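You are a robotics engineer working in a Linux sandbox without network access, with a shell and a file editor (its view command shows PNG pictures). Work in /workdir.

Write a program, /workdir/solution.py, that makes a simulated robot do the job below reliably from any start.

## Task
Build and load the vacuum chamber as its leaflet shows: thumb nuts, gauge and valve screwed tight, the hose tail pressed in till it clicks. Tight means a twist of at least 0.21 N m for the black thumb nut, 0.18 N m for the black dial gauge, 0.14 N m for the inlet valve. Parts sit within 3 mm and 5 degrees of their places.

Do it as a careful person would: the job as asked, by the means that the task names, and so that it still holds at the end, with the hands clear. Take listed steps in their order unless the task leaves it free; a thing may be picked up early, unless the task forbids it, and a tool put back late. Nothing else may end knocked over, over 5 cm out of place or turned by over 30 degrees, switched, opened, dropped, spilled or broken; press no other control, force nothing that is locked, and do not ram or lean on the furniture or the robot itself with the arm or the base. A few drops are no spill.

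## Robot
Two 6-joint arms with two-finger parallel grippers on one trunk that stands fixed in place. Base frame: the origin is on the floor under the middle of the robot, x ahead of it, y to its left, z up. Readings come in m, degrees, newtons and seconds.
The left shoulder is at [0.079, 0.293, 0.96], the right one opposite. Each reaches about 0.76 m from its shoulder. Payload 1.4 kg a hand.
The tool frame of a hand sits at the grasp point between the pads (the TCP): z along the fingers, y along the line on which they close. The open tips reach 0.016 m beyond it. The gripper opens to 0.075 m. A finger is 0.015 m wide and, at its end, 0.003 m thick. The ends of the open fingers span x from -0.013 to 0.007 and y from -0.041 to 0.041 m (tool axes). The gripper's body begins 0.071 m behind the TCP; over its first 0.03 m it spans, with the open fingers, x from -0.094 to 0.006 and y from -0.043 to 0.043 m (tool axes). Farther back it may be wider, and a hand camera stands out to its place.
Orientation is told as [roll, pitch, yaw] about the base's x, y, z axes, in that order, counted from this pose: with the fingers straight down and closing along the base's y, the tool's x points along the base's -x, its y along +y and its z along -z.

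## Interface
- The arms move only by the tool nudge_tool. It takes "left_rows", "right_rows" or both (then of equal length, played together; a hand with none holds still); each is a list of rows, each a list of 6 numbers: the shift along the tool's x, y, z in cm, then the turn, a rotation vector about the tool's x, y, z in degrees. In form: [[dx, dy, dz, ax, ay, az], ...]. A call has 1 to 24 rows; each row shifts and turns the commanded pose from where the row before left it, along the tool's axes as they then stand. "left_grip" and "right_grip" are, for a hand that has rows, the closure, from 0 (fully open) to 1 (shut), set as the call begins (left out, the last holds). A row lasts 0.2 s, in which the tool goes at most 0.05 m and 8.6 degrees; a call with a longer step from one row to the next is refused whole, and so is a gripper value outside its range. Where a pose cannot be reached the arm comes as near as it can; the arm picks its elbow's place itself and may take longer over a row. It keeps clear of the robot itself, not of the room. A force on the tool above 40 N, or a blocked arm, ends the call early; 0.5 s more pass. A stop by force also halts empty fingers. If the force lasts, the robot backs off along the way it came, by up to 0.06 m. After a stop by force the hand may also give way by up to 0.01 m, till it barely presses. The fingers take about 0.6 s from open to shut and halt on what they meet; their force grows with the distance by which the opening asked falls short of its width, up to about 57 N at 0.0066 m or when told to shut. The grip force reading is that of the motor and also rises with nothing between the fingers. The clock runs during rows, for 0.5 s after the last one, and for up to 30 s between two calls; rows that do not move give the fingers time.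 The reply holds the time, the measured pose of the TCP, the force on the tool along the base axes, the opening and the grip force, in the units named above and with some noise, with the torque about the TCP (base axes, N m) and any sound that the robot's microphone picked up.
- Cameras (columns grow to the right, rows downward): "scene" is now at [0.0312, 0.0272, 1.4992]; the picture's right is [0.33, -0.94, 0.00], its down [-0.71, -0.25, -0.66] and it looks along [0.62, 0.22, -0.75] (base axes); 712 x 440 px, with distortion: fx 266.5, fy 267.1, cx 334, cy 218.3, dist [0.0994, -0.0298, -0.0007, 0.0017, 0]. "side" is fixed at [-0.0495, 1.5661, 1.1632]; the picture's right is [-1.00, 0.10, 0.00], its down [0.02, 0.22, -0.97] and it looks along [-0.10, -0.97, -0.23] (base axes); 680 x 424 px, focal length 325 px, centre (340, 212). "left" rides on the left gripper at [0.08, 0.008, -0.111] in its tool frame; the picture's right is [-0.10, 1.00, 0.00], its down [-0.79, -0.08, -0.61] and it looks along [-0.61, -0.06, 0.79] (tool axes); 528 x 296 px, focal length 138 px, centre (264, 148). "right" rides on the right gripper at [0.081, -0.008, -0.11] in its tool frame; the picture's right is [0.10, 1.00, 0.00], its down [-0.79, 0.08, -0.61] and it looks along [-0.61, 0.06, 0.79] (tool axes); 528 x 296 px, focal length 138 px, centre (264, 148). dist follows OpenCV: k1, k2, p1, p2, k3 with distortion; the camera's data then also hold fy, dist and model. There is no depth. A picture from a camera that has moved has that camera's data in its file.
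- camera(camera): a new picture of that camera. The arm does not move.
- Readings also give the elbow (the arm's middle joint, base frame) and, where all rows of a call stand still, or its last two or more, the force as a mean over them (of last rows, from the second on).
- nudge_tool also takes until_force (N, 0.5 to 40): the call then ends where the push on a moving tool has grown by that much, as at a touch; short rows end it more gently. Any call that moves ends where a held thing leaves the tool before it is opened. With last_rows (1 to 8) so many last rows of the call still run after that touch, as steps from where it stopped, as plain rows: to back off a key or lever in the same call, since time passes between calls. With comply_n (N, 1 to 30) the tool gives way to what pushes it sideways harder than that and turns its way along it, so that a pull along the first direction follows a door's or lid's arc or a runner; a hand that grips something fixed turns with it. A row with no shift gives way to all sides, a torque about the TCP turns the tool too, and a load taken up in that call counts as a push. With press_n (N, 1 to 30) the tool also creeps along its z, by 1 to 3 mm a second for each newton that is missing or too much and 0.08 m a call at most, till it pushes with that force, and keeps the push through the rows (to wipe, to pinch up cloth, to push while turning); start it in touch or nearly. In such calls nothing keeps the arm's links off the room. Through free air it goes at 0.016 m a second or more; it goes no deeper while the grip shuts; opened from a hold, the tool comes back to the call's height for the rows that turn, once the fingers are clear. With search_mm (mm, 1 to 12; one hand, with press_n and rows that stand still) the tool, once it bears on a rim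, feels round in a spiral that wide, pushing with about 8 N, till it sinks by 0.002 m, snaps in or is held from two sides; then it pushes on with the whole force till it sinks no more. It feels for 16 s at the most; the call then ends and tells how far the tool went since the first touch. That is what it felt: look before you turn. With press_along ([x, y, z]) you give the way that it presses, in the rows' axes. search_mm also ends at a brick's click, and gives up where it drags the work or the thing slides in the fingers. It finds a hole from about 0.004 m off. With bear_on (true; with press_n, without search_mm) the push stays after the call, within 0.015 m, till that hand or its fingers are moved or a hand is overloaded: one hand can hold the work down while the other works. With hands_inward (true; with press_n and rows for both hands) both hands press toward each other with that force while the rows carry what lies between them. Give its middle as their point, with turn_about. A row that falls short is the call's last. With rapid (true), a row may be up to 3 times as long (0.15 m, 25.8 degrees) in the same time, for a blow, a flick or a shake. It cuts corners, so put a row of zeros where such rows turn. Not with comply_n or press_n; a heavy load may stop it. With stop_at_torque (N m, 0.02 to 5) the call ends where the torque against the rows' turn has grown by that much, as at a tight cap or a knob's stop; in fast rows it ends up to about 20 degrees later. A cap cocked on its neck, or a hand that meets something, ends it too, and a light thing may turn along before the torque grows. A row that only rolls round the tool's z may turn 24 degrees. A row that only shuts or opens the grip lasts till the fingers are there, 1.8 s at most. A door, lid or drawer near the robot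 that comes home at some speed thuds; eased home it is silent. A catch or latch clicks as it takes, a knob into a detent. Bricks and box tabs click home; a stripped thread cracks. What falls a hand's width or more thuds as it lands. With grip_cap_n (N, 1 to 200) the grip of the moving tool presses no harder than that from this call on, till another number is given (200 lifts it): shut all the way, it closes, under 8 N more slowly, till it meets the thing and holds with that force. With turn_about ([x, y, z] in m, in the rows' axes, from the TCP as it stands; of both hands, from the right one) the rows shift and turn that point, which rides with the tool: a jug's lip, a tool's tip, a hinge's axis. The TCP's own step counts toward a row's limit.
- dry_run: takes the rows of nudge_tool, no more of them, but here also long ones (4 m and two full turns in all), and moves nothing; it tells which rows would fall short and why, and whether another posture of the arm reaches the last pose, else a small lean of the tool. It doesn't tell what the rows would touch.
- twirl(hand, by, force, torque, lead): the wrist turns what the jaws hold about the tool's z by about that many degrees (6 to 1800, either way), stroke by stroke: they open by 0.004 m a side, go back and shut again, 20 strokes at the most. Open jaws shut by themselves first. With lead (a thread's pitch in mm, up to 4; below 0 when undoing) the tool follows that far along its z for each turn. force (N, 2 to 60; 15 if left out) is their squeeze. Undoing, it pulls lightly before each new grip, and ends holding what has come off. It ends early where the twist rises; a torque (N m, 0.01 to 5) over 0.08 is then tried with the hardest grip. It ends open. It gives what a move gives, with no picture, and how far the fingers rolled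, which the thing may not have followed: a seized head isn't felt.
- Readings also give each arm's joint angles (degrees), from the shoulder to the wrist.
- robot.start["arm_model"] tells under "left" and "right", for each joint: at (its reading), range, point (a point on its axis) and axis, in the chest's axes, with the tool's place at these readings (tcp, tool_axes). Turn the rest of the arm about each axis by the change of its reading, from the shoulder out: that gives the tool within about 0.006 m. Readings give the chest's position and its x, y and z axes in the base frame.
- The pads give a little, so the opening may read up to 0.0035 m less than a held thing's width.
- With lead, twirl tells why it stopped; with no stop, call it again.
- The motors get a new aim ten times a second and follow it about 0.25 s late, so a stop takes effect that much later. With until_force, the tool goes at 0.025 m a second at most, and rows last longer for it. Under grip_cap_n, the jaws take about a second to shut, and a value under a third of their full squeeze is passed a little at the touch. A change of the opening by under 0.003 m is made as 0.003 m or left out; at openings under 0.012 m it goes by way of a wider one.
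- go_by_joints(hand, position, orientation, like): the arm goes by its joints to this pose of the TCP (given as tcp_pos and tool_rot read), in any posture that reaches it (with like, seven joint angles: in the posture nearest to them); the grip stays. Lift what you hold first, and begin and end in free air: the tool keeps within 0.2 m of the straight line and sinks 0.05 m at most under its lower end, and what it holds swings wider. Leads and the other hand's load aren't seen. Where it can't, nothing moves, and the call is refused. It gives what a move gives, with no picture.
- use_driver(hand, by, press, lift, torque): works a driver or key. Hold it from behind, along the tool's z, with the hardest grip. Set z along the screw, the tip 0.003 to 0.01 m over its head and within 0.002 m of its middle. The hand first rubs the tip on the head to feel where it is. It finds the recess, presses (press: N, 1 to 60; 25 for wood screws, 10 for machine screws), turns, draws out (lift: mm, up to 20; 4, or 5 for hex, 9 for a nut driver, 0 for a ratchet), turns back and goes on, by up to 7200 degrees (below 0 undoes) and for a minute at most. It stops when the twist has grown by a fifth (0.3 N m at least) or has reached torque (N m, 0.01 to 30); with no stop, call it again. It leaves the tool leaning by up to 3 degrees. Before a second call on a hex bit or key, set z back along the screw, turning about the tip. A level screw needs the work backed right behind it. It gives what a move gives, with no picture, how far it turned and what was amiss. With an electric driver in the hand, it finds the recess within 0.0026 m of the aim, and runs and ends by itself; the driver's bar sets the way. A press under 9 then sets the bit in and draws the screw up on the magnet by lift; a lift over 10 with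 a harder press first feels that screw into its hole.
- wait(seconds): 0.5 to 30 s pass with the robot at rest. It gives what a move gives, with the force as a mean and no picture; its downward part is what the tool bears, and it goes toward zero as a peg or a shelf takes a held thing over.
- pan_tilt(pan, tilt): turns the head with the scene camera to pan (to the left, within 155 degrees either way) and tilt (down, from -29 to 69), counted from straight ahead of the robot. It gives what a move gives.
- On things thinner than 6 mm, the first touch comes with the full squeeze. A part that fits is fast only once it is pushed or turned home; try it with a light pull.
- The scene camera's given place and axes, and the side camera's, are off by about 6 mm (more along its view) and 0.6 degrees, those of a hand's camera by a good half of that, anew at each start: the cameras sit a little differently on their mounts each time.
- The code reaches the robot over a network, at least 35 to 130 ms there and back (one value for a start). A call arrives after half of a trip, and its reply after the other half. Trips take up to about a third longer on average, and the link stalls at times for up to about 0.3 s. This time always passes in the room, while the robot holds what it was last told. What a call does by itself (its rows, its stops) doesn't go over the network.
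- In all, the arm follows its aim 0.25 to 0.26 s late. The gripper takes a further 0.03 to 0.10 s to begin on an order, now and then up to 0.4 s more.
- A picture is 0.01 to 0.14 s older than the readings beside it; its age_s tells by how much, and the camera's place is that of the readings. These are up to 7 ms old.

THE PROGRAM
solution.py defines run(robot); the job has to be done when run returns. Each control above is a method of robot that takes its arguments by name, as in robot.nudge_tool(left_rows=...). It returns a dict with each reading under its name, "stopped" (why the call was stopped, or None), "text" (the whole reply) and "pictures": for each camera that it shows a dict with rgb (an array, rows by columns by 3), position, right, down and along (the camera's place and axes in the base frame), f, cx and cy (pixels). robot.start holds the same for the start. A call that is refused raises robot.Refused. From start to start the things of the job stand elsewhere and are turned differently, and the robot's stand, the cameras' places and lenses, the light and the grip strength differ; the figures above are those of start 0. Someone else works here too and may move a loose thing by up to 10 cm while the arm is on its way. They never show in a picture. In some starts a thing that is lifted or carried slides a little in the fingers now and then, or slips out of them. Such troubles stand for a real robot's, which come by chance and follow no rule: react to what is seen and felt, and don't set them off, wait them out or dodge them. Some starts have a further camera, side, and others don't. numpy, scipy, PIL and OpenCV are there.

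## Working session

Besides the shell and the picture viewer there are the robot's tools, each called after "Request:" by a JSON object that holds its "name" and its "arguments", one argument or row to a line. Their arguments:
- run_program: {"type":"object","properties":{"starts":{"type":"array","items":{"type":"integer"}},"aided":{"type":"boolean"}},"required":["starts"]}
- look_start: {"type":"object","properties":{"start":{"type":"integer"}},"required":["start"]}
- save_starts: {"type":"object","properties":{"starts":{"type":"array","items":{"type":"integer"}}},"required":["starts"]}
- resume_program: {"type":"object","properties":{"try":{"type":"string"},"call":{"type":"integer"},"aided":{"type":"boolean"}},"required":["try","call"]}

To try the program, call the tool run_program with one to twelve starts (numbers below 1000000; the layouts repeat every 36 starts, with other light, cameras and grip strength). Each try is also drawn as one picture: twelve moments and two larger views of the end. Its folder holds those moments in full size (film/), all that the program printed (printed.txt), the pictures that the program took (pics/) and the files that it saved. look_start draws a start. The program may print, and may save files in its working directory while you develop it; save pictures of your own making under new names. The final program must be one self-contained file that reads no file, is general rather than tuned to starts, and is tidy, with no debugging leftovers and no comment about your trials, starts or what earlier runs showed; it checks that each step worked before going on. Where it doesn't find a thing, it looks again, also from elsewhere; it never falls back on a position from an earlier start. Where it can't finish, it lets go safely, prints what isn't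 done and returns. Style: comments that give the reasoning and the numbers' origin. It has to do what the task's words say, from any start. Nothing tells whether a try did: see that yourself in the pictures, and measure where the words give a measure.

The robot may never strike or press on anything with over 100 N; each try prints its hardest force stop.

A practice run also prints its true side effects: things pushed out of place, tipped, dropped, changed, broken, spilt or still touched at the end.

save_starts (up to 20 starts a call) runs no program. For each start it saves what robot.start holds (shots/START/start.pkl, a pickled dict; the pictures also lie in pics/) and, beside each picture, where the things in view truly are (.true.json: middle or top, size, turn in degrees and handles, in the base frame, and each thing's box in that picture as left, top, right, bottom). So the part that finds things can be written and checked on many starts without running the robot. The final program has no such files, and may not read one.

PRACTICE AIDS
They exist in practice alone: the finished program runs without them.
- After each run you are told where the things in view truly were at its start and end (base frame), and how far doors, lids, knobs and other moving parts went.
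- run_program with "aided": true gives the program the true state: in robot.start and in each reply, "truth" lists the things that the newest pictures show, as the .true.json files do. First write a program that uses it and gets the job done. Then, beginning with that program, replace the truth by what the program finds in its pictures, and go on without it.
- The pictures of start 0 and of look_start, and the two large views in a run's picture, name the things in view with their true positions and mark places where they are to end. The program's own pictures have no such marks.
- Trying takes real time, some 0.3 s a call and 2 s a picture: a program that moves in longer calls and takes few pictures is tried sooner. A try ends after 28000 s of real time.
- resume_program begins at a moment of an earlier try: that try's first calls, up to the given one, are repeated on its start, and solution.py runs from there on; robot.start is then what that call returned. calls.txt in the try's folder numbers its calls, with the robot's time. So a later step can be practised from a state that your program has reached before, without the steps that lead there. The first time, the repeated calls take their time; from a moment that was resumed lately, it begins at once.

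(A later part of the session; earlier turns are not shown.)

```bash
cd /workdir && wc -l src/*.py && diff -r backups/049/src src | grep -v "^Only" | head -400
```

```text
   193 src/a_geometry.py
   164 src/b_shapes.py
   226 src/c_vision.py
   382 src/d_arm.py
   157 src/e_calibration.py
   186 src/f_parts.py
   166 src/g_finding.py
   148 src/h_planning.py
   255 src/i_cell.py
   244 src/ib_seeking.py
   139 src/j_grips.py
   426 src/k_handling.py
   247 src/l_arranging.py
   228 src/m_screwing.py
   238 src/n_job.py
  3399 total
diff -r backups/049/src/f_parts.py src/f_parts.py
106a107
>     "leaflet": [box((0.6 * z - 5, 220), (-235, 235), (z, z + 26)) for z in range(0, 260, 26)],  # on its easel
139a141
>         self.caught = False  # of a screw: it is over a turn into its thread, and can't come off
diff -r backups/049/src/g_finding.py src/g_finding.py
150a151,166
> 
> 
> def find_leaflet(view, front):
>     """The leaflet stands behind the parts, 0.44 m wide and leaning back by 35 degrees. Wood shows round its foot."""
>     places = grid(front + np.arange(0.3, 0.6, 0.006), np.arange(-0.2, 0.45, 0.01), TABLE)
>     wood, up = view.shares["wood"] + view.shares["pale"], turn(35 * DEG * EY) @ EZ
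> 
>     def wood_along(yaw, inset):
>         line = [inset * up + y * EY for y in np.linspace(-0.2, 0.2, 21)]
>         line += [height * up + side * (0.22 - inset) * EY for height in np.linspace(0.02, 0.1, 5) for side in (1, -1)]
>         return sample(wood, view.project(places[:, None] + apply(flat(yaw=yaw), np.array(line)))).mean(1)
> 
>     yaws = np.arange(-20, 21, 2) * DEG
>     merits = np.array([sum(wood_along(yaw, -inset) - wood_along(yaw, inset) for inset in (0.006, 0.015)) for yaw in yaws])
>     yaw, place = np.unravel_index(merits.argmax(), merits.shape)
>     return Thing("leaflet", flat(*places[place], yaws[yaw]))
diff -r backups/049/src/i_cell.py src/i_cell.py
235a236
>         self.things.append(find_leaflet(views[0], self.front))
diff -r backups/049/src/ib_seeking.py src/ib_seeking.py
11c11
<         "valve": "brass maple red grey", "gauge": "black white grey brass",
---
>         "valve": "brass maple red grey", "gauge": "black white grey brass", "leaflet": "white grey black red brass",
237c237,238
<         if match < (0.6 if seated else 0.45) or (seated and as_before and norm(shift) < 3.5 * MM):
---
>         leeway = 10 * MM if thing.kind == "nut" else 3.5 * MM * as_before  # that near its rod, a nut is on it
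>         if match < (0.6 if seated else 0.45) or (seated and norm(shift) < leeway):
diff -r backups/049/src/k_handling.py src/k_handling.py
157c157,158
<         if fit.match < (0.8 if thing.kind == "blank" else 0.45):  # its long edges still match if it slides along them
---
>         # A blank's long edges still match if it slides along them. A washer is too faint to be sought farther off.
>         if fit.match < {"blank": 0.8, "washer": 0}.get(thing.kind, 0.45):
356,357c357,358
<         for attempt in range(3 if arm.held.kind in STEMMED else len(hooks) + 1):
<             mouth = self.hook_on(arm, seat, hooks[attempt]) if attempt < len(hooks) else self.peck_in(arm, seat)
---
>         for attempt in range(3 if arm.held.kind in STEMMED else len(hooks) or 1):
>             mouth = self.hook_on(arm, seat, hooks[attempt]) if hooks else self.peck_in(arm, seat)
diff -r backups/049/src/l_arranging.py src/l_arranging.py
230c230
<         base, views = self.one("base"), []
---
>         base, lid, views = self.one("base"), [lid for lid in self.all("lid") if lid.fitted], []
233,234c233,234
<             axes = hand_axes(np.arctan2(out[1], out[0]), 35 * DEG)
<             q = arm.chain.solve(pose(axes, base.T[:3, 3] - 0.07 * out + 0.21 * EZ))
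---
>             at = base.T[:3, 3] - (0.13 if lid else 0.07) * out + 0.21 * EZ  # clear of what stands on the lid
>             q = arm.chain.solve(pose(hand_axes(np.arctan2(out[1], out[0]), 35 * DEG), at))
241c241,242
<         fits = [self.fit(views, base, (6, 6, 1, 0.3, 0.3, 3), T, (5, 4, 3, 2, 1.5, 1.5)) for T in starts]
---
>         solids, others = joined(base, lid), self.hiding(base, *lid)
>         fits = [Fit(views, solids, T, (6, 6, 1, 0.3, 0.3, 3), others, (5, 4, 3, 2, 1.5, 1.5)) for T in starts]
diff -r backups/049/src/m_screwing.py src/m_screwing.py
9c9,10
< QUICK, SLOW = 16 * DEG, 7.5 * DEG  # per row
---
> # Per row. Where a hand has to lean far to reach, a quick stroke ends up to 10 mm off the axis, a slow one 4.
> QUICK, SLOW = 16 * DEG, 7.5 * DEG
44c45
<         self.span = self.high - self.low
---
>         self.span, self.pace = self.high - self.low, QUICK if grip.lean < 27 * DEG else SLOW
77c78
<         self.swing(to, self.lead, QUICK, wait=True)
---
>         self.swing(to, self.lead, self.pace, wait=True)
110c111,116
<     def take_up(self, thing):
---
>     def check_base(self):
>         """A hard twist may shift the whole chamber. If it has gone farther than this finds, the next picture tells."""
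>         with contextlib.suppress(Failed):
>             self.measure_base()
> 
>     def take_up(self, thing, checked=False):
123a130,132
>         if fit.match < 0.4 * thing.plainness and not checked:
>             self.check_base()
>             return self.take_up(thing, checked=True)
138a148
>         aside = crank.off_axis * [1, 1, 0] * (angle < 60 * DEG)  # a short stroke is not to shove the work
143c153
<             crank.swing(start - angle, crank.off_axis * [1, 1, 0] - sink * EZ, step, push=BEAR_DOWN, wait=closing,
---
>             crank.swing(start - angle, aside - sink * EZ, step, push=BEAR_DOWN, wait=closing,
151a162,164
>         thing.caught = thread.way - thing.slack > thread.pitch * 360 * DEG
>         if norm(crank.off_axis[:2]) > 7 * MM:
>             crank.pace = SLOW
161a175,176
>         if slack < thread.way:  # to tighten it, or after a mishap
>             crank.pace = SLOW
163c178
<             self.turn_by(crank, thing, thing.slack / thread.pitch, RUNNING_SQUEEZE, QUICK)
---
>             self.turn_by(crank, thing, thing.slack / thread.pitch, RUNNING_SQUEEZE, crank.pace)
diff -r backups/049/src/n_job.py src/n_job.py
81a82,83
>         if thing.fitted and thing.kind in THREADS:
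>             self.check_base()
86c88
<         elif not arm and (attempt % 2 == 0 or not thing.fitted):
---
>         elif not arm and not thing.caught and (attempt % 2 == 0 or not thing.fitted):
174,175c176,177
<         # A washer hardly shows against the lid; that it slid down its rod has to do.
<         return thing.kind == "washer" or (not fell and self.sits(thing, views)), views
---
>         # A washer hardly shows against the lid; that it was felt to hang on its rod has to do.
>         return not fell and (thing.kind == "washer" or self.sits(thing, views)), views
198c200,201
<                 return
---
>                 break
>         self.check_base()
```

```bash
cd /workdir && cat src/m_screwing.py src/n_job.py
```

```text
# ---------------------------------------------------------------------------
# Screwing and pressing. With the fingers upright the arms hardly reach the lid, so the
# hand stays leaned and circles the screw's axis, stroke by stroke.
# ---------------------------------------------------------------------------

TURNS = np.arange(-270, 271, 5) * DEG  # of the hand about a screw, counted from facing away from the shoulder
# Per row. Where a hand has to lean far to reach, a quick stroke ends up to 10 mm off the axis, a slow one 4.
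QUICK, SLOW = 16 * DEG, 7.5 * DEG
# N m. Turning freely, the joints' friction reads 0 to 0.11; so a reading this much over "tight" proves it.
SURE_TWIST, AIMED_TWIST = 0.16, 0.20


class Thread:
    """How a kind of part is screwed: the twist that makes it tight (N m) and how that grows on its seat (N m a
    degree), pitch and way from where the thread takes it to just over its seat (mm), its pinch, the opening to
    swing back with (mm), and the turn after which its faces repeat (degrees; 0 for round)."""

    def __init__(self, tight, growth, pitch, way, pinch, opening, faces=0):
        self.tight, self.growth, self.pinch, self.faces = tight, growth / DEG, pinch, faces * DEG
        self.pitch, self.way, self.opening = pitch * MM / (2 * np.pi), way * MM, opening * MM


THREADS = {"nut": Thread(0.21, 0.007, 1.25, 7.1, (30, 4, 15), 52),
           "valve": Thread(0.14, 0.014, 1.3, 3.5, (19, 32, 43.7), 42),
           "gauge": Thread(0.18, 0.022, 1.3, 3.5, (22, 36, 52), 74, 90)}
RUNNING_SQUEEZE = 16  # N
BEAR_DOWN = pushing(-EZ, -EZ)


class Crank:
    """One arm's grip on an upright screw, and the range of turns that it can hold it at."""

    def __init__(self, arm, at, grip, space, opening):
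        self.arm, self.grip, self.at, self.lead, self.squeeze = arm, grip, at.copy(), np.zeros(3), 0
        out = at[:2] - arm.chain.root[:2]
        angles = np.arctan2(out[1], out[0]) + TURNS - yaw_of(grip.T @ pose(FINGERS_DOWN))
        q = np.stack([self.joints(angles), self.joints(angles, LIFT * EZ)])
        able = arm.room(q).min(0) > 5 * DEG
        able[able] = space.clearance(q[0, able], opening) > 2 * MM
        runs = [list(run) for good, run in itertools.groupby(range(len(angles)), lambda k: able[k]) if good]
        run = max(runs, key=lambda run: len(run) - 0.01 * abs(TURNS[run].mean()), default=[0])
        self.low, self.high = angles[run[0]], angles[run[-1]]
        self.span, self.pace = self.high - self.low, QUICK if grip.lean < 27 * DEG else SLOW

    def joints(self, angles, shift=0.0):
        poses = np.tile(np.eye(4), (len(angles), 1, 1))
        poses[:, :3, :3], poses[:, :3, 3] = about(2, np.asarray(angles)), self.at + shift
        return self.arm.chain.solve(poses @ self.grip.T)

    @property
    def angle(self):
        middle = (self.low + self.high) / 2
        return middle + wrapped(yaw_of(self.arm.tool @ inverse(self.grip.T)) - middle)

    @property
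    def point(self):
        return inverse(self.grip.T)[:3, 3]

    @property
    def off_axis(self):
        return apply(self.arm.tool, self.point) - self.at

    def swing(self, to, shift, step, **options):
        """Circle the axis to an angle, `step` a row, and end `shift` from it."""
        count = int(max(abs(to - self.angle) / step, norm(shift - self.off_axis) / (4 * MM))) + 2
        speed = np.minimum(np.minimum(np.arange(count) + 1, count - np.arange(count)), 2.0)
        share = np.cumsum(speed) / speed.sum()
        path = self.joints(self.angle + share * (to - self.angle), self.off_axis + np.outer(share, shift - self.off_axis))
        if np.isnan(path).any():
            raise Failed(f"out of the {self.arm.side} arm's reach")
        self.arm.follow(path, at=self.point, rapid=True, **options)

    def swing_back(self, to, opening):
        """With open fingers. Each swing ends off the axis by much the same, so the next one is led by that."""
        self.arm.set_opening(opening)
        self.swing(to, self.lead, self.pace, wait=True)
        self.lead, self.squeeze = np.clip(self.lead - 0.6 * self.off_axis, -5 * MM, 5 * MM), 0
        self.centre(to)

    def centre(self, angle):
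        lead = np.zeros(3)
        for _ in range(5):
            note("     off", self.off_axis * 1000, (self.angle - angle) / DEG)  #dev
            if norm(self.off_axis[:2]) > 4.5 * MM:
                self.swing(angle, lead, SLOW)
                lead = lead - 0.6 * self.off_axis
            elif abs(self.off_axis[2]) > 4 * MM:
                self.arm.swing_to(self.arm.tool[2, 3] - self.off_axis[2])
            else:
                return
        raise Failed(f"the {self.arm.side} hand does not get round the screw")


class Screwing(Arranging):
    def best_crank(self, thing):
        thread, things = THREADS[thing.kind], self.standing([thing])
        cranks = [Crank(arm, thing.T[:3, 3], Grip((0, 0), 90 * DEG, lean, *thread.pinch), Space(arm, things), thread.opening)
                  for arm in self.arms for lean in LEANS[1:]]
        crank = max(cranks, key=lambda crank: min(crank.span, 200 * DEG) - abs(crank.grip.lean - 20 * DEG))
        if crank.span < max(thread.faces + 10 * DEG, 25 * DEG):
            raise Failed(f"neither hand can turn the {thing.kind}")
        return crank

    def start_angle(self, crank, thing):
        """The farthest back that the fingers can take a screw."""
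        faces = THREADS[thing.kind].faces
        return crank.high - ((crank.high - yaw_of(thing.T)) % faces if faces else 0)

    def check_base(self):
        """A hard twist may shift the whole chamber. If it has gone farther than this finds, the next picture tells."""
        with contextlib.suppress(Failed):
            self.measure_base()

    def take_up(self, thing, checked=False):
        """Bring the open fingers of the better hand round a screw."""
        crank, thread = self.best_crank(thing), THREADS[thing.kind]
        arm, angles = crank.arm, np.linspace(crank.low, crank.high, 7)
        note("CRANK", thing.kind, arm.side, crank.span / DEG, crank.grip.lean / DEG)  #dev
        self.make_room(arm, np.vstack([crank.joints(angles), crank.joints(angles, LIFT * EZ)]))
        arm.set_opening(thread.opening)
        self.arrive(arm, crank.joints([self.start_angle(crank, thing)], LIFT * EZ)[0])
        view = self.look(arm)
        correction = self.anchored(view, self.one("base"))
        yaws = np.arange(-24, 25, 8) * DEG if thread.faces else [0]
        fit = max((self.fit([view], thing, (0.5, 0.5, 2, 0.5, 0.5, 5), thing.T @ flat(yaw=yaw)) for yaw in yaws),
                  key=lambda fit: fit.match - 0.3 * abs(yaw_of(fit.T @ inverse(thing.T))))
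        note("  screw", (fit.T[:3, 3] - thing.T[:3, 3]) * 1000, turn_vector(fit.T @ inverse(thing.T)) / DEG, fit.match, fit.seen)  #dev
        if fit.match < 0.4 * thing.plainness and not checked:
            self.check_base()
            return self.take_up(thing, checked=True)
        if fit.match > 0.25 * thing.plainness:  # else the grip will tell whether it is there
            thing.T = flat(*thing.T[:3, 3], yaw_of(fit.T))
        crank.at = apply(inverse(correction), thing.T[:3, 3])
        crank.swing(self.start_angle(crank, thing), np.zeros(3), SLOW)
        crank.centre(self.start_angle(crank, thing))
        return crank

    def turn_by(self, crank, thing, angle, squeeze, step):
        """Turn a screw in by up to this angle, with a new grip if need be; returns the twist read at the end."""
        thread, arm = THREADS[thing.kind], crank.arm
        if crank.angle - crank.low < min(angle, 20 * DEG):
            crank.swing_back(self.start_angle(crank, thing), thread.opening)
        start, closing = crank.angle, squeeze != crank.squeeze
        angle, crank.squeeze = min(angle, start - crank.low), squeeze
        sink = np.clip(thing.slack, 0, thread.pitch * angle)
        aside = crank.off_axis * [1, 1, 0] * (angle < 60 * DEG)  # a short stroke is not to shove the work
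        if closing and not arm.at_ease:
            arm.rest()
        arm.set_opening(0)
        try:
            crank.swing(start - angle, aside - sink * EZ, step, push=BEAR_DOWN, wait=closing,
                        hold=2 if step == SLOW else 0, grip_cap_n=squeeze)
        finally:
            thing.T = lifted(thing.T, -sink) @ flat(yaw=crank.angle - start)
            thing.slack -= thread.pitch * (start - crank.angle)
            crank.at[2] -= sink
        note("   turned", thing.kind, (thread.way - thing.slack) / thread.pitch / DEG, "lag", (angle - start + crank.angle) / DEG, "Mz", arm.reading("moment")[2], "F", arm.reading("contact_force"), "off", crank.off_axis * 1000, arm.opening * 1000)  #dev
        if arm.opening < crank.grip.width - 5 * MM or norm(crank.off_axis[:2]) > 12 * MM:
            raise Failed(f"the fingers have slipped off the {thing.kind}")
        thing.caught = thread.way - thing.slack > thread.pitch * 360 * DEG
        if norm(crank.off_axis[:2]) > 7 * MM:
            crank.pace = SLOW
        if thread.faces:  # its faces lie against the pads
            thing.T = nearest_turn(flat(*thing.T[:3, 3], crank.angle), thing.T, round(2 * np.pi / thread.faces))
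        return arm.reading("moment")[2]

    def screw(self, thing, tighten=True):
        """Run a screw down with a grip that would slip before the thread strips, then tighten it in short steps.

        Returns how far it was turned.
        """
        thread, crank, slack = THREADS[thing.kind], self.take_up(thing), thing.slack
        if slack < thread.way:  # to tighten it, or after a mishap
            crank.pace = SLOW
        while thing.slack > thread.pitch * 20 * DEG:
            self.turn_by(crank, thing, thing.slack / thread.pitch, RUNNING_SQUEEZE, crank.pace)
        while tighten:
            if thing.slack < -thread.way - 3 * MM:  # it may not have followed the light grip at all
                raise Failed(f"the {thing.kind} turns without getting tight")
            angle = np.clip((thread.tight + AIMED_TWIST - thing.twist) / thread.growth, 8 * DEG, 50 * DEG)
            thing.twist = self.turn_by(crank, thing, angle, FULL_SQUEEZE, SLOW)
            tighten = thing.twist < thread.tight + SURE_TWIST
        crank.arm.rest()
        crank.arm.grip(thread.opening)
        crank.arm.rise(LIFT)
        return (slack - thing.slack) / thread.pitch

    def press_home(self, tail):
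        """Press the hose tail, which stands in the valve, harder and harder till it clicks."""
        poses, *rest = self.on_table(tail)
        plan = best_plan(self.arms, tail, [(self.random.permutation(poses)[:12], *rest)])  # each try differs
        if not plan.arm:
            raise Failed("neither hand can press the hose tail")
        arm, point = plan.arm, (self.reach_for(plan, tail, side_room=6 * MM) @ inverse(plan.grip.T))[:3, 3]
        self.close_on(arm, tail, plan.grip)
        read, clicked = arm.read(), self.link.heard()
        for force in range(14, 51, 6):
            arm.bear(read, point, -force * EZ)
            clicked = self.link.heard("click", "snap")
            note("   press", force, (arm.chain.tool(arm.read()) - arm.chain.tool(read))[:3, 3] * 1000, arm.reading("contact_force"), arm.opening * 1000)  #dev
            if clicked or norm(arm.reading("contact_force")) > 32:  # the robot stops at 40 N
                break
        arm.bear(read, point, 0 * EZ)
        fast = clicked or self.stands_pull(arm, tail)
        arm.rest()
        arm.grip(20 * MM)
        arm.rise(LIFT + 10 * MM)
        if not fast:
            raise Failed("the hose tail does not click in")

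    def stands_pull(self, arm, tail):
        """Pull with so light a grip that the fingers slide up a tail that is fast; a loose one comes along."""
        other = self.other(arm)
        eyes = [arm] + [other] * self.watch(other, apply(tail.T, tail.corners), arm.tool @ arm.mount)
        arm.rest()
        arm.grip(16 * MM)
        arm.grip(0, grip_cap_n=2)
        arm.rise(8 * MM)
        views = [self.look(hand) for hand in eyes]
        for view in views:
            self.anchored(view, self.one("base"))
        home = self.one("valve").T @ pose(at=VALVE_TOP * MM * EZ)
        fit = max((self.fit(views, tail, (1, 1, 1, 2, 2, 1), lifted(home, by * MM), (2, 1.5, 1.5)) for by in range(0, 15, 2)),
                  key=lambda fit: fit.match)
        note("   pulled", (fit.T - home)[:3, 3] * 1000, fit.match)  #dev
        return fit.T[2, 3] - home[2, 3] < 2 * MM


# ---------------------------------------------------------------------------
# The job, in the leaflet's order.
# ---------------------------------------------------------------------------

ORDER = (["black gasket", "cradle"] + ["blank"] * 3 + ["sinker", "tube", "red gasket", "lid"] + ["washer"] * 3
         + ["nut"] * 3 + ["ring"] * 2 + ["valve", "gauge", "tail"])
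TROUBLES = Failed, ValueError, IndexError  # the last two: a reckoning that has no answer, as for an empty picture
TAIL_CATCH = 2.5 * MM  # over its seat, the hose tail stands on its catch


class Job(Screwing):
    def seat_for(self, kind):
        """The next seat for a part of this kind, on what has been built so far."""
        base, done = self.one("base"), sum(thing.fitted for thing in self.all(kind))
        if kind == "blank":  # the far pocket first: the hand then has no blank to reach over
            cradle = self.one("cradle")
            taken = [blank.T[:3, 3] for blank in self.all(kind) if blank.fitted]
            pockets = {x: apply(cradle.T, x * MM * EX) for x in POCKETS}
            x = max((x for x, at in pockets.items() if all(norm(at - other) > 12 * MM for other in taken)),
                    key=lambda x: reach_to(self.arms[1], pockets[x]))
            away = sum((unit((pockets[x] - at) * [1, 1, 0]) for at in taken if norm(pockets[x] - at) < 36 * MM), 0 * EX)
            return Seat(cradle, (x, 0, 4), entry=16, rise=105, play=0.55, lever=10, aside=5.5 * away)
        if kind in ("washer", "nut"):
            rod = Thing("rod", base.T @ pose(at=np.r_[RODS[2 - done], ROD_TOP] * MM))
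            down, drop = (23, 4.5) if kind == "washer" else (21, 9.5)
            return Seat(rod, (0, 0, -down), entry=down, rise=45, play=0.45, drop=drop)
        if kind in ("ring", *PORTS):
            port = Thing("port", self.one("lid").T @ pose(at=np.r_[PORTS.get(kind) or [*PORTS.values()][done], 16] * MM))
            if kind == "ring":
                return Seat(port, (0, 0, -RECESS), entry=3.3, rise=30, play=1, drop=3.3)
            return Seat(port, (0, 0, 2.7 if kind == "valve" else 2.1), entry=11, rise=35, play=0.5, drop=5)
        if kind == "tube":
            return Seat(base, (0, 0, 16.8), entry=9.5, rise=155, play=2.2, passes=self.one("sinker"))
        if kind == "red gasket":
            return Seat(self.one("tube"), (0, 0, 104), entry=6, rise=50, play=1)
        if kind == "tail":
            return Seat(self.one("valve"), (0, 0, VALVE_TOP), entry=12, rise=35, play=0.5, drop=4.5)
        return {"black gasket": Seat(base, (0, 0, FLOOR), entry=13.6, rise=160, play=2, drop=15.5),
                "cradle": Seat(base, (0, 0, FLOOR), entry=8, rise=40, play=1, lever=35),
                "sinker": Seat(base, (0, 0, 90.8), entry=6, rise=30, play=1, lever=30),
                "lid": Seat(base, (0, 0, 131), entry=29, rise=45, play=0.5, lever=74)}[kind]

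    # ----- mishaps

    def persist(self, thing, action, attempts=9):
        """Do something with a part; after a mishap, put things right and try again."""
        mishap = None
        for attempt in range(attempts):
            try:
                if mishap:
                    self.recover(thing, mishap, attempt)
                return action()
            except TROUBLES as failure:
                note("FAILED", failure if isinstance(failure, Failed) else "BUG " + traceback.format_exc())  #dev
                checkpoint(self, "failed " + thing.kind)  #dev
                print(f"Trouble with the {thing.kind}: {failure}.")
                mishap = failure
        raise mishap

    def withdraw(self, arm):
        """Open a hand that has lost its part, and lift the hand clear of the work."""
        arm.realign()
        arm.rest()
        if arm.held and not arm.holds:
            thing, T, arm.held = arm.held, arm.part, None
            fell_back = norm((T - thing.taken_from[0])[:2, 3]) < 12 * MM
            thing.T, thing.on_tray = thing.taken_from if fell_back else (T, False)
        if not arm.held and arm.closure == 1:
            arm.grip(arm.opening + 10 * MM)
        middles, radii = arm_balls(arm, arm.q, arm.opening)
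        over = norm((middles - self.one("base").T[:3, 3])[:, :2]) < BASE_RADIUS
        lack = np.max(TABLE + np.where(over, ROD_TOP + 20, 50) * MM - middles[:, 2] + radii)
        if lack > 0 or Space(arm, self.standing()).clearance(arm.q, arm.opening) < 10 * MM:
            arm.rise(max(lack, LIFT))

    def recover(self, thing, mishap, attempt):
        for arm in self.arms:
            self.withdraw(arm)
        arm = self.holder(thing)
        if thing.fitted and thing.kind in THREADS:
            self.check_base()
        if isinstance(mishap, Missing):
            if arm and mishap.thing.fitted:  # that may have to be built in anew
                self.lay_by(arm)
            self.locate(mishap.thing)
        elif not arm and not thing.caught and (attempt % 2 == 0 or not thing.fitted):
            self.locate(thing)
        elif arm and arm.grasp.rough and attempt % 2 == 0:  # it may not lie in the fingers as it seemed to
            self.lay_by(arm)
            self.locate(thing)
        elif arm and thing.kind not in STEMMED and attempt % (4 if thing.size[2] < 4 * MM else 2) == 0:
            self.lay_by(arm)  # for a new grip; a thin part is hard to take up again

    def holder(self, thing):
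        return next((arm for arm in self.arms if arm.held is thing), None)

    # ----- the steps

    def loading_cost(self, site):
        """How tight it would be between the rods, for the cradle and the blanks, with the base at a site."""
        trial, cost = copy.copy(self), 0
        trial.things = [Thing("base", pose(self.one("base").T[:3, :3], site))]
        for kind in ORDER[1:5]:
            seat = trial.seat_for(kind)
            part, arm = Thing(kind, seat.place), self.nearer_arm(self.one(kind))
            cost += min(best_plan([arm], part, [trial.in_seat(part, seat)]).cost, 8)
            trial.things.append(part)
            part.fitted = True
        return cost / 2

    def bring_base_near(self):
        base = self.one("base")
        sites = [(cost + self.loading_cost(site) + 20 * self.homeless(site), site)
                 for cost, site in itertools.islice(self.sites(), 12)]
        sites = sorted(sites, key=lambda site: site[0])[:5]
        site = min(sites, key=lambda site: site[0] + np.clip(self.drag_plan(site[1]).cost, 15, 75) / 12)[1]
        note("SITE", site)  #dev
        for _ in range(3):
            self.clear_way(site)
            if norm(site - base.T[:3, 3]) > 15 * MM:
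                self.drag_base(site)
        self.measure_base()

    def fetch(self, thing, seat):
        """Take a part with a grip that also suits its seat; where there is none, set it aside first."""
        for moves in range(6):
            plan = best_plan(self.arms, thing, [self.on_table(thing), self.in_seat(thing, seat)])
            # The cradle's thin wall is a poor hold, and a toppled part that stands well is better righted first.
            poor = plan.arm and thing.kind in ("cradle", "sinker", "nut") and (plan.grip.rough or plan.grip.width < 5 * MM)
            if plan.arm and (not poor or moves > 3):
                note("PLAN", thing.kind, plan.arm.side, plan.cost, plan.grip.lean / DEG, plan.grip.width * 1000)  #dev
                self.take(plan, thing)
                checkpoint(self, "took " + thing.kind)  #dev
                return plan.arm
            self.set_aside(thing, onward=[self.in_seat(thing, seat)])
        raise Failed(f"no way to bring the {thing.kind} to its place")

    def install(self, thing):
        seat = self.seat_for(thing.kind)
        if seat.passes and not seat.passes.fitted:
            self.add(seat.passes.kind)
        thing.slack = THREADS[thing.kind].way if thing.kind in THREADS else TAIL_CATCH * (thing.kind == "tail")
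        thing.home = nearest_turn(lifted(seat.place, thing.slack), thing.T, thing.symmetry if seat.lever else 0)
        arm, off, views = self.holder(thing), (thing.T - thing.home)[:3, 3], []
        askew = norm(turn_vector(thing.T @ inverse(thing.home))) * thing.size.max()
        if not arm and (norm(off) < 8 * MM if thing.kind == "ring" else norm(off) < 2.5 * MM and askew < 5 * MM):
            thing.T = thing.home  # it has slipped from the fingers into its place; a ring perhaps not quite
            seen = thing.kind != "ring" or self.centre_ring(thing, off[:2] + 1.5 * MM * unit(off[:2]))
        else:
            arm = arm or self.fetch(thing, seat)
            self.carry(arm, seat)
            self.set_in(arm, seat)
            seen, views = self.leave_in(arm, seat)
        thing.fitted = True
        if not seen:
            self.locate(thing)
        checkpoint(self, "done " + thing.kind)  #dev
        if not thing.fitted:
            raise Failed(f"the {thing.kind} has not stayed in its place")
        self.mind_tube(views)

    def leave_in(self, arm, seat):
        """Let go of the part in its seat; returns whether it is seen to stay there, and the pictures taken."""
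        thing = arm.held
        self.link.heard()
        self.let_go(arm, seat.facing(lifted(seat.place, thing.slack), arm), max(seat.rise - seat.drop, 0.03), SEAT_ROOM)
        if thing.kind == "ring":
            return self.centre_ring(thing, self.sight_ring(thing, arm)[1]), []
        thing.fitted, fell = True, self.link.heard("thud")
        views = [self.look(hand) for hand in seat.eyes]
        for view in views:
            with contextlib.suppress(Missing):
                self.anchored(view, self.one("base"))
        # A washer hardly shows against the lid; that it was felt to hang on its rod has to do.
        return not fell and (thing.kind == "washer" or self.sits(thing, views)), views

    def mind_tube(self, views):
        """The tube stands as high as the hands travel, so it is sought at once if it is seen to be gone."""
        tube = self.one("tube")
        fits = (self.fit([view], tube, (5, 5, 3, 0.3, 0.3, 0.1), reaches=(3, 2, 1.5)) for view in views)
        if not tube.fitted and max((fit.match for fit in fits if fit.seen > 0.6), default=1) < 0.16:
            self.locate(tube)

    def build_in(self, thing, tighten=True):
        """Bring a part to its place unless it is there, and make it fast; returns how far a screw was turned."""
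        if not thing.fitted:
            self.install(thing)
        if thing.kind == "tail":
            self.press_home(thing)
        return self.screw(thing, tighten) if thing.kind in THREADS else 0

    def tighten_nuts(self):
        """Put the last nut on and go round, till each has held its twist since any was turned."""
        nuts, firm = sorted(self.all("nut"), key=lambda nut: nut.fitted), 0
        for nut in itertools.islice(itertools.cycle(nuts), 9):
            firm = 1 if self.persist(nut, lambda: self.build_in(nut)) > 45 * DEG else firm + 1
            if firm == len(nuts):
                break
        self.check_base()

    def add(self, kind):
        thing, *more = [thing for thing in self.all(kind) if not thing.fitted]
        if kind == "nut" and not more:
            self.tighten_nuts()
        else:  # the first nuts are only run down, so that the lid closes evenly
            self.persist(thing, lambda: self.build_in(thing, tighten=kind != "nut"))

    def steps(self):
        """What is to do, as (its name, the call that does it)."""
        return [("finding the parts", self.survey), ("base", lambda: self.persist(self.one("base"), self.bring_base_near))
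                ] + [(kind, lambda kind=kind: self.add(kind)) for kind in ORDER]

    def finish(self):
        """Put down what a hand still holds, and take both hands clear."""
        for arm in self.arms:
            try:
                if self.all("base"):
                    self.withdraw(arm)
                if arm.held:
                    self.lay_by(arm)
                self.park(arm)
            except TROUBLES as failure:
                print(f"The {arm.side} hand is not clear: {failure}.")


def run(robot):
    job = Job(robot)
    steps = job.steps()
    try:
        while steps:
            steps[0][1]()
            steps.pop(0)
        print("The chamber is built and loaded.")
    except TROUBLES as failure:
        print(f"Stopped: {failure}. Not done: {', '.join(name for name, _ in steps)}.")
    job.finish()
```

```bash
cd /workdir && cat src/i_cell.py src/j_grips.py
```

```text
# ---------------------------------------------------------------------------
# The robot at its table: looking, getting about, and keeping track of the things.
# ---------------------------------------------------------------------------

# Places for the left hand's camera, mirrored for the right: TCP, then heading, lean and roll in degrees.
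# They differ in every joint, so that each joint's offset shows, and stay 7 cm over the rods.
SURVEY = [((0.30, 0.42, 0.99), 5, 10, 0), ((0.47, 0.44, 0.98), -20, 30, 15), ((0.50, 0.22, 0.98), -25, 28, -20),
          ((0.36, 0.22, 0.98), -55, 20, -35), ((0.33, 0.13, 0.99), 10, 20, 25), ((0.45, 0.05, 0.99), -35, 42, 0),
          ((0.27, 0.26, 0.97), -30, 5, 10)]
PARKED = ((0.24, 0.56, 1.06), 55, 25, 0)  # out of the head camera's way
WORKSPACE = (0.15, -0.45), (0.92, 0.72)
HEAD_TURNS = [(4, 55), (22, 50), (-16, 50)]  # pan and tilt; the first shows the whole workspace
COUNTS = {"nut": 3}


class Missing(Failed):
    def __init__(self, thing):
        super().__init__(f"the {thing.kind} is not where it was")
        self.thing = thing


class Cell:
    def __init__(self, robot):
        self.link = Link(robot)
        self.arms = [Arm(self.link, side) for side in ("left", "right")]
        self.things, self.gains, self.head_error, self.random = [], {}, np.eye(4), np.random.default_rng(0)
        self.front = self.left_end = None  # the table's edges
        self.first_views = []

    def all(self, kind):
        return [thing for thing in self.things if thing.kind == kind]

    def one(self, kind):
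        return self.all(kind)[0]

    def other(self, arm):
        return self.arms[arm is self.arms[0]]

    def standing(self, but=()):
        return [t for t in self.things if t not in but and all(t is not arm.held for arm in self.arms)]

    # ----- getting about

    def posture(self, arm, place):
        at, *angles = place
        heading, lean, roll = np.array(angles) * DEG * [arm.chain.sign, 1, arm.chain.sign]
        return arm.chain.solve(pose(hand_axes(heading, lean, roll), np.array(at) * [1, arm.chain.sign, 1]))

    def go(self, arm, q, pace=0.03, may_park=True):
        """Go round the things with a wide margin; failing that, with the other arm parked, or with a narrow one.

        A load is kept well over the table, where it can be taken up again if it slips.
        """
        arm.realign()
        for margin in (0.018, 0.018, 0.008) if may_park else (0.018, 0.008):
            least_x = self.front + 0.08 if arm.held and margin > 0.01 else -np.inf
            path = Space(arm, self.standing(), self.other(arm)).route(arm.q, q, arm.opening, margin, least_x)
            if path is not None:
                return arm.follow(arm.timed(path, pace))
            note("  no way", arm.side, margin)  #dev
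            if may_park:
                self.park(self.other(arm))
        raise Failed(f"no clear way for the {arm.side} arm")

    def arrive(self, arm, q):
        """Go to where fine work begins. On some earlier way, the robot's own guard may have shifted the aim unnoticed."""
        self.go(arm, q)
        arm.astray = not arm.at_ease
        note("  arrive", arm.side, (arm.aim - arm.neutral(arm.read())) / DEG, arm.astray)  #dev
        arm.realign()

    def park(self, arm):
        q = self.posture(arm, PARKED)
        if norm(q - arm.q) > 10 * DEG:
            self.go(arm, q, 0.035, False)

    def make_room(self, arm, postures):
        """Park the other arm if it stands near these postures."""
        other = self.other(arm)
        if Space(other, [], arm, postures).clearance(other.q, other.opening) < 0.012:
            self.park(other)

    # ----- looking

    def look(self, arm=None):
        """A picture from a hand's camera, or else from the head's."""
        if arm:
            view = arm.look()
        else:
            view = View(self.link.call("camera", camera="scene")["pictures"]["scene"])
            view.T = view.T @ self.head_error
        view.balance(self.gains.get(arm.side if arm else "scene", np.ones(3)))
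        view.hands = [(hand_solids(a.opening, a.chain.sign), a.tool) for a in self.arms if a is not arm]
        return view

    def look_over(self, turn_number=0):
        for arm in self.arms:
            if not arm.held:
                self.park(arm)
        pan, tilt = HEAD_TURNS[turn_number]
        self.link.call("pan_tilt", pan=pan, tilt=tilt)
        return self.look()

    def hiding(self, *but):
        """The things that may stand between a camera and a part."""
        for arm in self.arms:
            if arm.held:
                arm.held.T = arm.part
        return [(t.solids, t.T) for t in self.things if t not in but and t.solids
                and any(norm(t.T[:2, 3] - b.T[:2, 3]) < 0.2 for b in but)]

    def fit(self, views, thing, spread, T=None, reaches=(4, 3, 2, 1.5, 1.5), start=None):
        return Fit(views, thing.solids, thing.T if T is None else T, spread, self.hiding(thing), reaches, start)

    def sight(self, view, thing, T, doubt, rise, yaw):
        """The best fit of a resting part that may lie up to `doubt` beside T, `rise` mm higher and `yaw` degrees round."""
        spread, fits = level_spread(T, (5, 5, rise, 0.4, 0.4, yaw)), []
        for start in (turned(T, way * yaw * DEG * EZ) for way in (0, 1, -1)):
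            if all(fit.match < 0.6 * thing.plainness for fit in fits):
                outline = Outline(view, thing.solids, start, self.hiding(thing))
                slides = [outline.best_slide(start, doubt)[0], 0 * EX] if len(outline.at) > 5 else [0 * EX]
                fits += [self.fit([view], thing, spread, shifted(start, by), (3, 3, 2, 1.5, 1.5)) for by in slides]
        return max(fits, key=lambda fit: fit.match)

    def set_pose(self, thing, T):
        """Take over a part's place and yaw, for it and all that is built on it or lies on it."""
        change = flat(*T[:2, 3], 0, yaw_of(T @ inverse(thing.T))) @ inverse(flat(*thing.T[:2, 3]))
        for other in self.things:
            if other is thing or {"base": other.fitted, "tray": other.on_tray}.get(thing.kind):
                other.T = change @ other.T

    def anchored(self, view, main):
        """Correct a view's pose so that it shows the base or the tray as known; returns the correction.

        In their places they match by 0.5 to 0.95.
        """
        parts = [t for t in self.things if (t.on_tray if main.kind == "tray" else t.fitted and t.kind == "lid")]
        solids, others, fits = joined(main, parts), self.hiding(main, *parts), []
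        start = inverse(view.arm.corrections.get(main.kind, np.eye(4))) @ main.T
        spread = (3, 3, 3, 0.5, 0.5, 0.5) if main.kind == "base" else (5, 5, 2, 0.4, 0.4, 1.5)
        for reaches in ((5, 4, 3, 2, 1.5, 1.5), (3, 2, 1.5, 1.5)):
            fits.append(Fit([view], solids, main.T, spread, others, reaches, start))
            start = pose(main.T[:3, :3], fits[0].T[:3, 3])  # the shiny rods can hold a fit at a wrong turn
        outline = Outline(view, solids, main.T, others)
        if max(fit.match for fit in fits) < 0.5 and len(outline.at) > 5:  # far out, an arm may be a centimetre off
            right, down = outline.best_shift(12)[0] / view.f
            start = view.T @ pose(turn((-down, right, 0))) @ inverse(view.T) @ main.T
            far = Fit([view], solids, main.T, spread, others, (3, 2, 1.5, 1.5), start)
            fits += [far] * all(far.match > fit.match + 0.15 for fit in fits)
        fit = max(fits, key=lambda fit: fit.match)
        correction = view.arm.corrections[main.kind] = main.T @ inverse(fit.T) if fit.match > 0.4 else np.eye(4)
        note("    anchor", view.arm.side, (fit.T[:3, 3] - main.T[:3, 3]) * 1000, turn_vector(fit.T @ inverse(main.T)) / DEG, fit.match, fit.seen)  #dev
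        if fit.match < (0.3 if main.kind == "base" else 0.43) - 0.1 * main.sought and fit.seen > 0.3:
            raise Missing(main)
        view.T = correction @ view.T
        return correction

    def watch(self, arm, points, camera, postures=None, steep=False, sought=None):
        """Put a hand's camera where it sees these points well, across the line of sight of another camera,
        and clear of the other arm in its postures. Tells whether it got there."""
        worker, middle, count = self.other(arm), points.mean(0), 6000
        around_z, up, far, aside, lean, roll = self.random.uniform(
            [-180 * DEG, 10 * DEG, 0.10, -60 * DEG, 20 * DEG, -25 * DEG],
            [180 * DEG, 50 * DEG, 0.32, 60 * DEG, 85 * DEG, 25 * DEG], (count, 6)).T
        up, lean = up + steep * 30 * DEG, lean - steep * 20 * DEG
        poses = np.tile(np.eye(4), (count, 1, 1))
        poses[:, :3, :3] = about(2, around_z + np.pi + aside) @ about(1, -lean) @ about(2, roll) @ FINGERS_DOWN
        poses[:, :3, 3] = (middle + far[:, None] * (about(2, around_z) @ about(1, -up))[..., 0]
                           - poses[:, :3, :3] @ arm.mount[:3, 3])
        q = np.vstack([arm.q, arm.chain.solve(poses)])
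        stay = np.arange(len(q)) == 0
        able = arm.room(q) > 3 * DEG
        q, stay = q[able], stay[able]
        cameras = arm.chain.tool(q) @ arm.mount
        seen = (points - cameras[:, None, :3, 3]) @ cameras[:, :3, :3]
        slopes = seen[..., :2] / np.maximum(seen[..., 2:], 0.01)
        # The picture spans slopes of 1.9 by 1.07; its own fingers fill the half with y over 0.
        inside = (np.abs(slopes[..., 0]) < 1.7) & (slopes[..., 1] > -0.98) & (slopes[..., 1] < -0.08)
        sight, other_sight = (unit(middle - T[..., :3, 3]) for T in (cameras, camera))
        merit = inside.mean(1) ** 2 * norm(np.cross(sight, other_sight)) / (norm(seen.mean(1)) + 0.05) * (1 + 0.3 * stay)
        some = np.argsort(-merit)[:500]
        clearance = Space(arm, self.standing(), worker, postures).clearance(q[some], arm.opening)
        some = some[clearance > 0.015][:80]
        tool = worker.tool if postures is None else worker.chain.tool(postures[0])
        hiding = [(hand_solids(worker.opening, worker.chain.sign), tool)] + [
            (t.solids, t.T) for t in self.standing([sought])
            if t.kind in ("base", "tray", "lid", "gauge", "valve", "blank", "sinker") and norm(t.T[:2, 3] - middle[:2]) < 0.25]
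        for k in some:
            merit[k] *= unhidden(points, cameras[k, :3, 3], hiding).mean()
        for k in sorted(some, key=lambda k: -merit[k])[:5]:
            try:
                note("  watch", merit[k], stay[k], (cameras[k, :3, 3] - middle) * 1000)  #dev
                if not stay[k]:
                    self.go(arm, q[k], may_park=False)
                return bool(merit[k] > 0.3)
            except Failed:
                continue
        return False

    # ----- the first look round

    def survey(self):
        # Until the things are found, all up to the rods' height counts as taken.
        self.things = [Thing("unknown", np.eye(4), [box((170, 900), (-900, 900), (700, 915))])]
        views = [self.look_over()]
        for arm in self.arms:
            for place in SURVEY:
                self.go(arm, self.posture(arm, place), 0.035)
                views.append(self.look(arm))
            self.park(arm)
        self.take_stock(views)

    def take_stock(self, views):
        for arm in (None, *self.arms):
            own = [view for view in views if view.arm is arm]
            gains = wood_gains(own, grid(np.arange(0.36, 0.66, 0.01), np.arange(-0.1, 0.5, 0.01), TABLE))
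            self.gains[arm.side if arm else "scene"] = gains
            for view in own:
                view.balance(gains)
        calibration = Calibration(self.arms, views)
        self.head_error = calibration.head_error
        self.find_parts(views)
        level = [thing for thing in self.things if thing.kind not in ("tube", "tray")]
        calibration.level(level, [TABLE + PAINT[thing.kind][0] * MM for thing in level])
        self.head_error = calibration.head_error
        for thing in self.things:
            T = flat(*thing.T[:2, 3], TABLE + PAINT[thing.kind][0] * MM, yaw_of(thing.T))
            thing.T = Fit(nearest_views(views, T), thing.solids, T, (6, 6, 0.3, 0.05, 0.05, 3), self.hiding(thing),
                          reaches=(5, 4, 3, 2, 1.5, 1.5)).T
        tray, gasket, lid = self.one("tray"), self.one("black gasket"), self.one("lid")
        self.things += [*tray_parts(tray), Thing("clutter", tray.T), Thing("battens", flat(*gasket.T[:2, 3], TABLE)),
                        Thing("stand", flat(*lid.T[:2, 3], TABLE, yaw_of(lid.T)))]
        self.first_views, (self.front, self.left_end) = views, table_edges(views[0])
        self.things.append(find_leaflet(views[0], self.front))

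    def find_parts(self, views):
        front, left_end = table_edges(views[0])
        found, table = [], ((front, WORKSPACE[0][1]), (WORKSPACE[1][0], left_end))
        for kind in PAINT:
            count = COUNTS.get(kind, 1)
            known = found + [part for tray in found if tray.kind == "tray" for part in tray_parts(tray)]
            fits = search(views, kind, *table, known, count)
            for turn_number in range(1, len(HEAD_TURNS)):
                if len(fits) < count:
                    fits = search([self.look_over(turn_number)] + views[1:], kind, *table, known, count)
            for view in views[1:]:
                if len(fits) < count:
                    fits += search([view] + [v for v in views if v is not view], kind, *table,
                                   known + [Thing(kind, fit.T) for fit in fits], count - len(fits))
            if len(fits) < count:
                raise Failed(f"the {kind} was not found")
            found += [Thing(kind, fit.T) for fit in fits]
        self.things = found


# ---------------------------------------------------------------------------
# Grips. The fingers close level on an upright part; the hand may lean about that line,
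# which lengthens its reach. About 20 degrees suits the slant of the fingertips best.
# ---------------------------------------------------------------------------

PAD = np.array([(x, 0, z) for z in np.arange(-15, 16.1, 0.5) for x in np.arange(-9, 6.1, 0.5)
                if x > -6 - 1.1 * (16 - z)]) * MM
LEANS = np.array([0, 6, 12, 18, 24, 30, 36, 42, 47, 52]) * DEG
BOTH_WAYS = (0, 180)

# kind: [(where on the part, directions of closing, width there, height of the fingertips and of the
#         top of the faces they grip, how much worse this grip is than the best)], in mm and degrees
PINCHES = {
    "base": [(45 * np.array([np.cos(a * DEG), np.sin(a * DEG)]), (a, a + 180), 2.6, 14.5, 25.6, 0)
             for a in range(0, 360, 10)],
    "black gasket": [((54.2, 0), BOTH_WAYS, 11.3, tip, 4, cost) for tip, cost in ((-1.5, 0), (0.9, 3))],
    "red gasket": [((53.3, 0), BOTH_WAYS, 13, 2, 10, 0)],
    "tube": [((51.4, 0), BOTH_WAYS, 5.2, 88, 110, 0)],
    "cradle": [((x, 0), (90,), 30, 10, 20, (x / 20) ** 2) for x in (-31, -20, 0, 20, 31)] + [
        ((x, 0), (0,), 2.4, 15.5, 20, 5) for x in (-36.3, 36.3)],
    "blank": [((0, 0), (0,), 20, 58, 80, 0), ((0, 0), (0,), 20, 66, 80, 1)],
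    "sinker": [((0, 0), (90,), 30, 3, 12, 0)] + [((0, 0), range(0, 180, 15), 13, 14, 24, 1)],
    "lid": [(at, range(30, 360, 60), 26, 8, 16, 0) for at in PORTS.values()],
    "washer": [((0, 0), (0,), 22, -3.5, 2, 0), ((0, 0), (0,), 22, 0.9, 2.9, 8)],
    "nut": [((0, 0), (0,), 30, 3, 15, 0)],
    "ring": [((0, 0), (0,), 20, -1.5, 3, 0), ((0, 0), (0,), 20, 0.9, 3.9, 8)],
    "valve": [((0, 0), range(0, 360, 20), 19, 31.5, 43.7, 0)],
    "gauge": [((0, 0), (90, 270), 22, 40, 62, 0)],
    "tail": [((0, 0), (0,), 8, 13.5, 30, 0)],
}
# Further pinches for a part that has toppled: (middle, line of closing, width)
GIRTHS = {"blank": [((0, 0, z), EX, 20) for z in (12, 40)], "gauge": [((0, 0, 42), EX, 52)],
          "cradle": [((x, 0, 10), EZ, 20) for x in (12, 32)],
          "sinker": [((22, y, 6), EZ, 12) for y in (-9, 9)] + [((28, 0, 6), EY, 30), ((0, 0, 23), EX, 13)],
          "nut": [((0, 0, 7.7), EZ, 15.4)], "valve": [((0, 0, 16.3), EZ, 54.7)],
          "tail": [((0, 0, 11), EZ, 44), ((0, 0, 4.8), EX, 14.8)]}
SIDE_ROOM, SEAT_ROOM = 8 * MM, 4 * MM  # between each open finger and the part: to take it, and to let it go
STEEPEST_PINCH = 0.65  # sine of its line's slope; any steeper, one finger is under the part


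class Grip:
    """The tool's pose T in a part's axes, with the pads' touching part centred on `at`."""

    def __init__(self, at, across, lean, width, tip, top, cost=0.0):
        R = hand_axes(across - np.pi / 2, lean)
        pad = PAD @ R.T
        height = tip * MM - pad[:, 2].min()
        touching = pad[pad[:, 2] + height < top * MM].mean(0)
        self.T = pose(R, np.r_[np.array(at) * MM - touching[:2], height])
        self.lean, self.width, self.tip = lean, width * MM, tip * MM
        self.span = self.width  # what the fingers have to pass on their way down
        self.cost, self.rough = cost + abs(lean - 20 * DEG) / (30 * DEG), False


def grips_for(kind):
    leans = [*LEANS, 60 * DEG, 68 * DEG] if kind == "tube" else LEANS  # on a lower part, the camera would meet the table
    return [Grip(at, across * DEG, lean, *rest) for at, directions, *rest in PINCHES[kind]
            for across in directions for lean in leans]


def toppled_grips(thing, T):
    """Grips on a part that lies at T, along those of its pinches that are not too steep.

    Taken with the hand leaned far back, it comes upright as the hand leans forward.
    """
    pinches = [(np.r_[at, (tip + top) / 2], turn(across * DEG * EZ)[:, 0], width, cost)
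               for at, directions, width, tip, top, cost in PINCHES[thing.kind] for across in directions if across < 180]
    grips, seen = [], set()
    for U, (at, line, width, cost), way in itertools.product(
            thing.alike(T), pinches + [(*girth, 2) for girth in GIRTHS.get(thing.kind, [])], (1, -1)):
        line, side = way * U[:3, :3] @ line, unit(np.cross(EZ, way * U[:3, :3] @ line))
        frame = pose(np.column_stack([line, side, np.cross(line, side)]), apply(U, np.array(at) * MM))
        if abs(line[2]) < (STEEPEST_PINCH if thing.symmetry else 0.1) and frame.round(3).tobytes() not in seen:
            seen.add(frame.round(3).tobytes())
            for lean, depth in itertools.product([*-LEANS[1:8], *LEANS], (3, 7)):
                grip = Grip((0, 0), 0, lean, width, -depth, depth, cost + 2 / depth + 3 * abs(line[2]))
                grip.T, grip.rough = inverse(T) @ frame @ grip.T, True
                grip.span += round(2 * abs(line[2])) * 14 * MM
                grips.append(grip)
    return grips


def upright_ways(arm, poses, rise):
    """Joint angles (..., 5, 6) along the straight way up from tool poses."""
    poses = np.repeat(poses[..., None, :, :], 5, -3)
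    poses[..., 2, 3] += rise * np.array([0, 0.2, 0.45, 0.7, 1])
    return arm.chain.solve(poses)


def way_costs(space, poses, rise, opening):
    """How poor each tool pose is, with the way up from it: inf if it is unreachable or in something."""
    q = upright_ways(space.arm, poses, rise)
    room = space.arm.room(q).min(-1)
    costs = np.full(room.shape, np.inf)
    able = np.argwhere((room > 1.5 * DEG) & (np.abs(poses[..., 2, 1]) < STEEPEST_PINCH))
    for first in range(0, len(able), 100):
        some = tuple(able[first:first + 100].T)
        # Leaned farther than it ever has to for reach, the hand is hard to steer.
        lean = np.arctan2(-poses[some][:, 2, 0], -poses[some][:, 2, 2])
        crowding = space.crowding(q[some], opening).max(-1) + (np.maximum(lean - LEANS[-1], 0) / (8 * DEG)) ** 2
        # The wrist's sideways joint is best near its middle: there its small steps move the tip level.
        sideways = (q[some][:, 0, 4] - 90 * DEG) / (35 * DEG)
        stretched = np.maximum(52 * DEG - q[some][:, 0, 2], 0) / (14 * DEG)  # a nearly straight elbow creeps
        costs[some] = np.where(crowding < 12, crowding + 8 * DEG / room[some] + sideways ** 2 + stretched ** 2, np.inf)
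    return costs


def overhangs(things):
    """The room under the fitted lid: a hand can't come down into it."""
    rim = SHAPES["lid"][0][0].corners / MM
    return [Thing("overhang", t.T, [Prism(rim, (-130, 0))]) for t in things if t.kind == "lid" and t.fitted]


class Plan:
    """Which arm takes a part with which grip, and the part's pose at each end."""

    def __init__(self, cost, arm=None, grip=None, poses=None):
        self.cost, self.arm, self.grip, self.poses = cost, arm, grip, poses


def best_plan(arms, thing, ends, grips=None):
    """`ends` are (the poses that the part may have there, rise, room beside the fingers, things around)."""
    first, best = ends[0][0][0], Plan(np.inf)
    grips = grips or (toppled_grips(thing, first) if toppled(first) else grips_for(thing.kind))
    for arm, span in itertools.product(arms, {grip.span for grip in grips}):
        some = [grip for grip in grips if grip.span == span]
        costs, chosen = np.array([grip.cost for grip in some]), []
        for poses, rise, side_room, things in ends:
            live, tools = costs < best.cost, np.array(poses) @ np.array([grip.T for grip in some])[:, None]
            each = np.full(tools.shape[:2], np.inf)
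            each[live] = way_costs(Space(arm, things + overhangs(things)), tools[live], rise, span + 2 * side_room)
            for side, axes in thing.missed * (not chosen):  # after a miss, try the other hand, or turn it by 18 degrees
                each += (side == arm.side) * (1 + 2 * (np.sum(tools[..., :3, :3] * axes, (-2, -1)) > 2.9))
            costs, chosen = costs + each.min(1), chosen + [np.array(poses)[each.argmin(1)]]
        if costs.min() < best.cost:
            best = Plan(costs.min(), arm, some[costs.argmin()], [poses[costs.argmin()] for poses in chosen])
    return best
```

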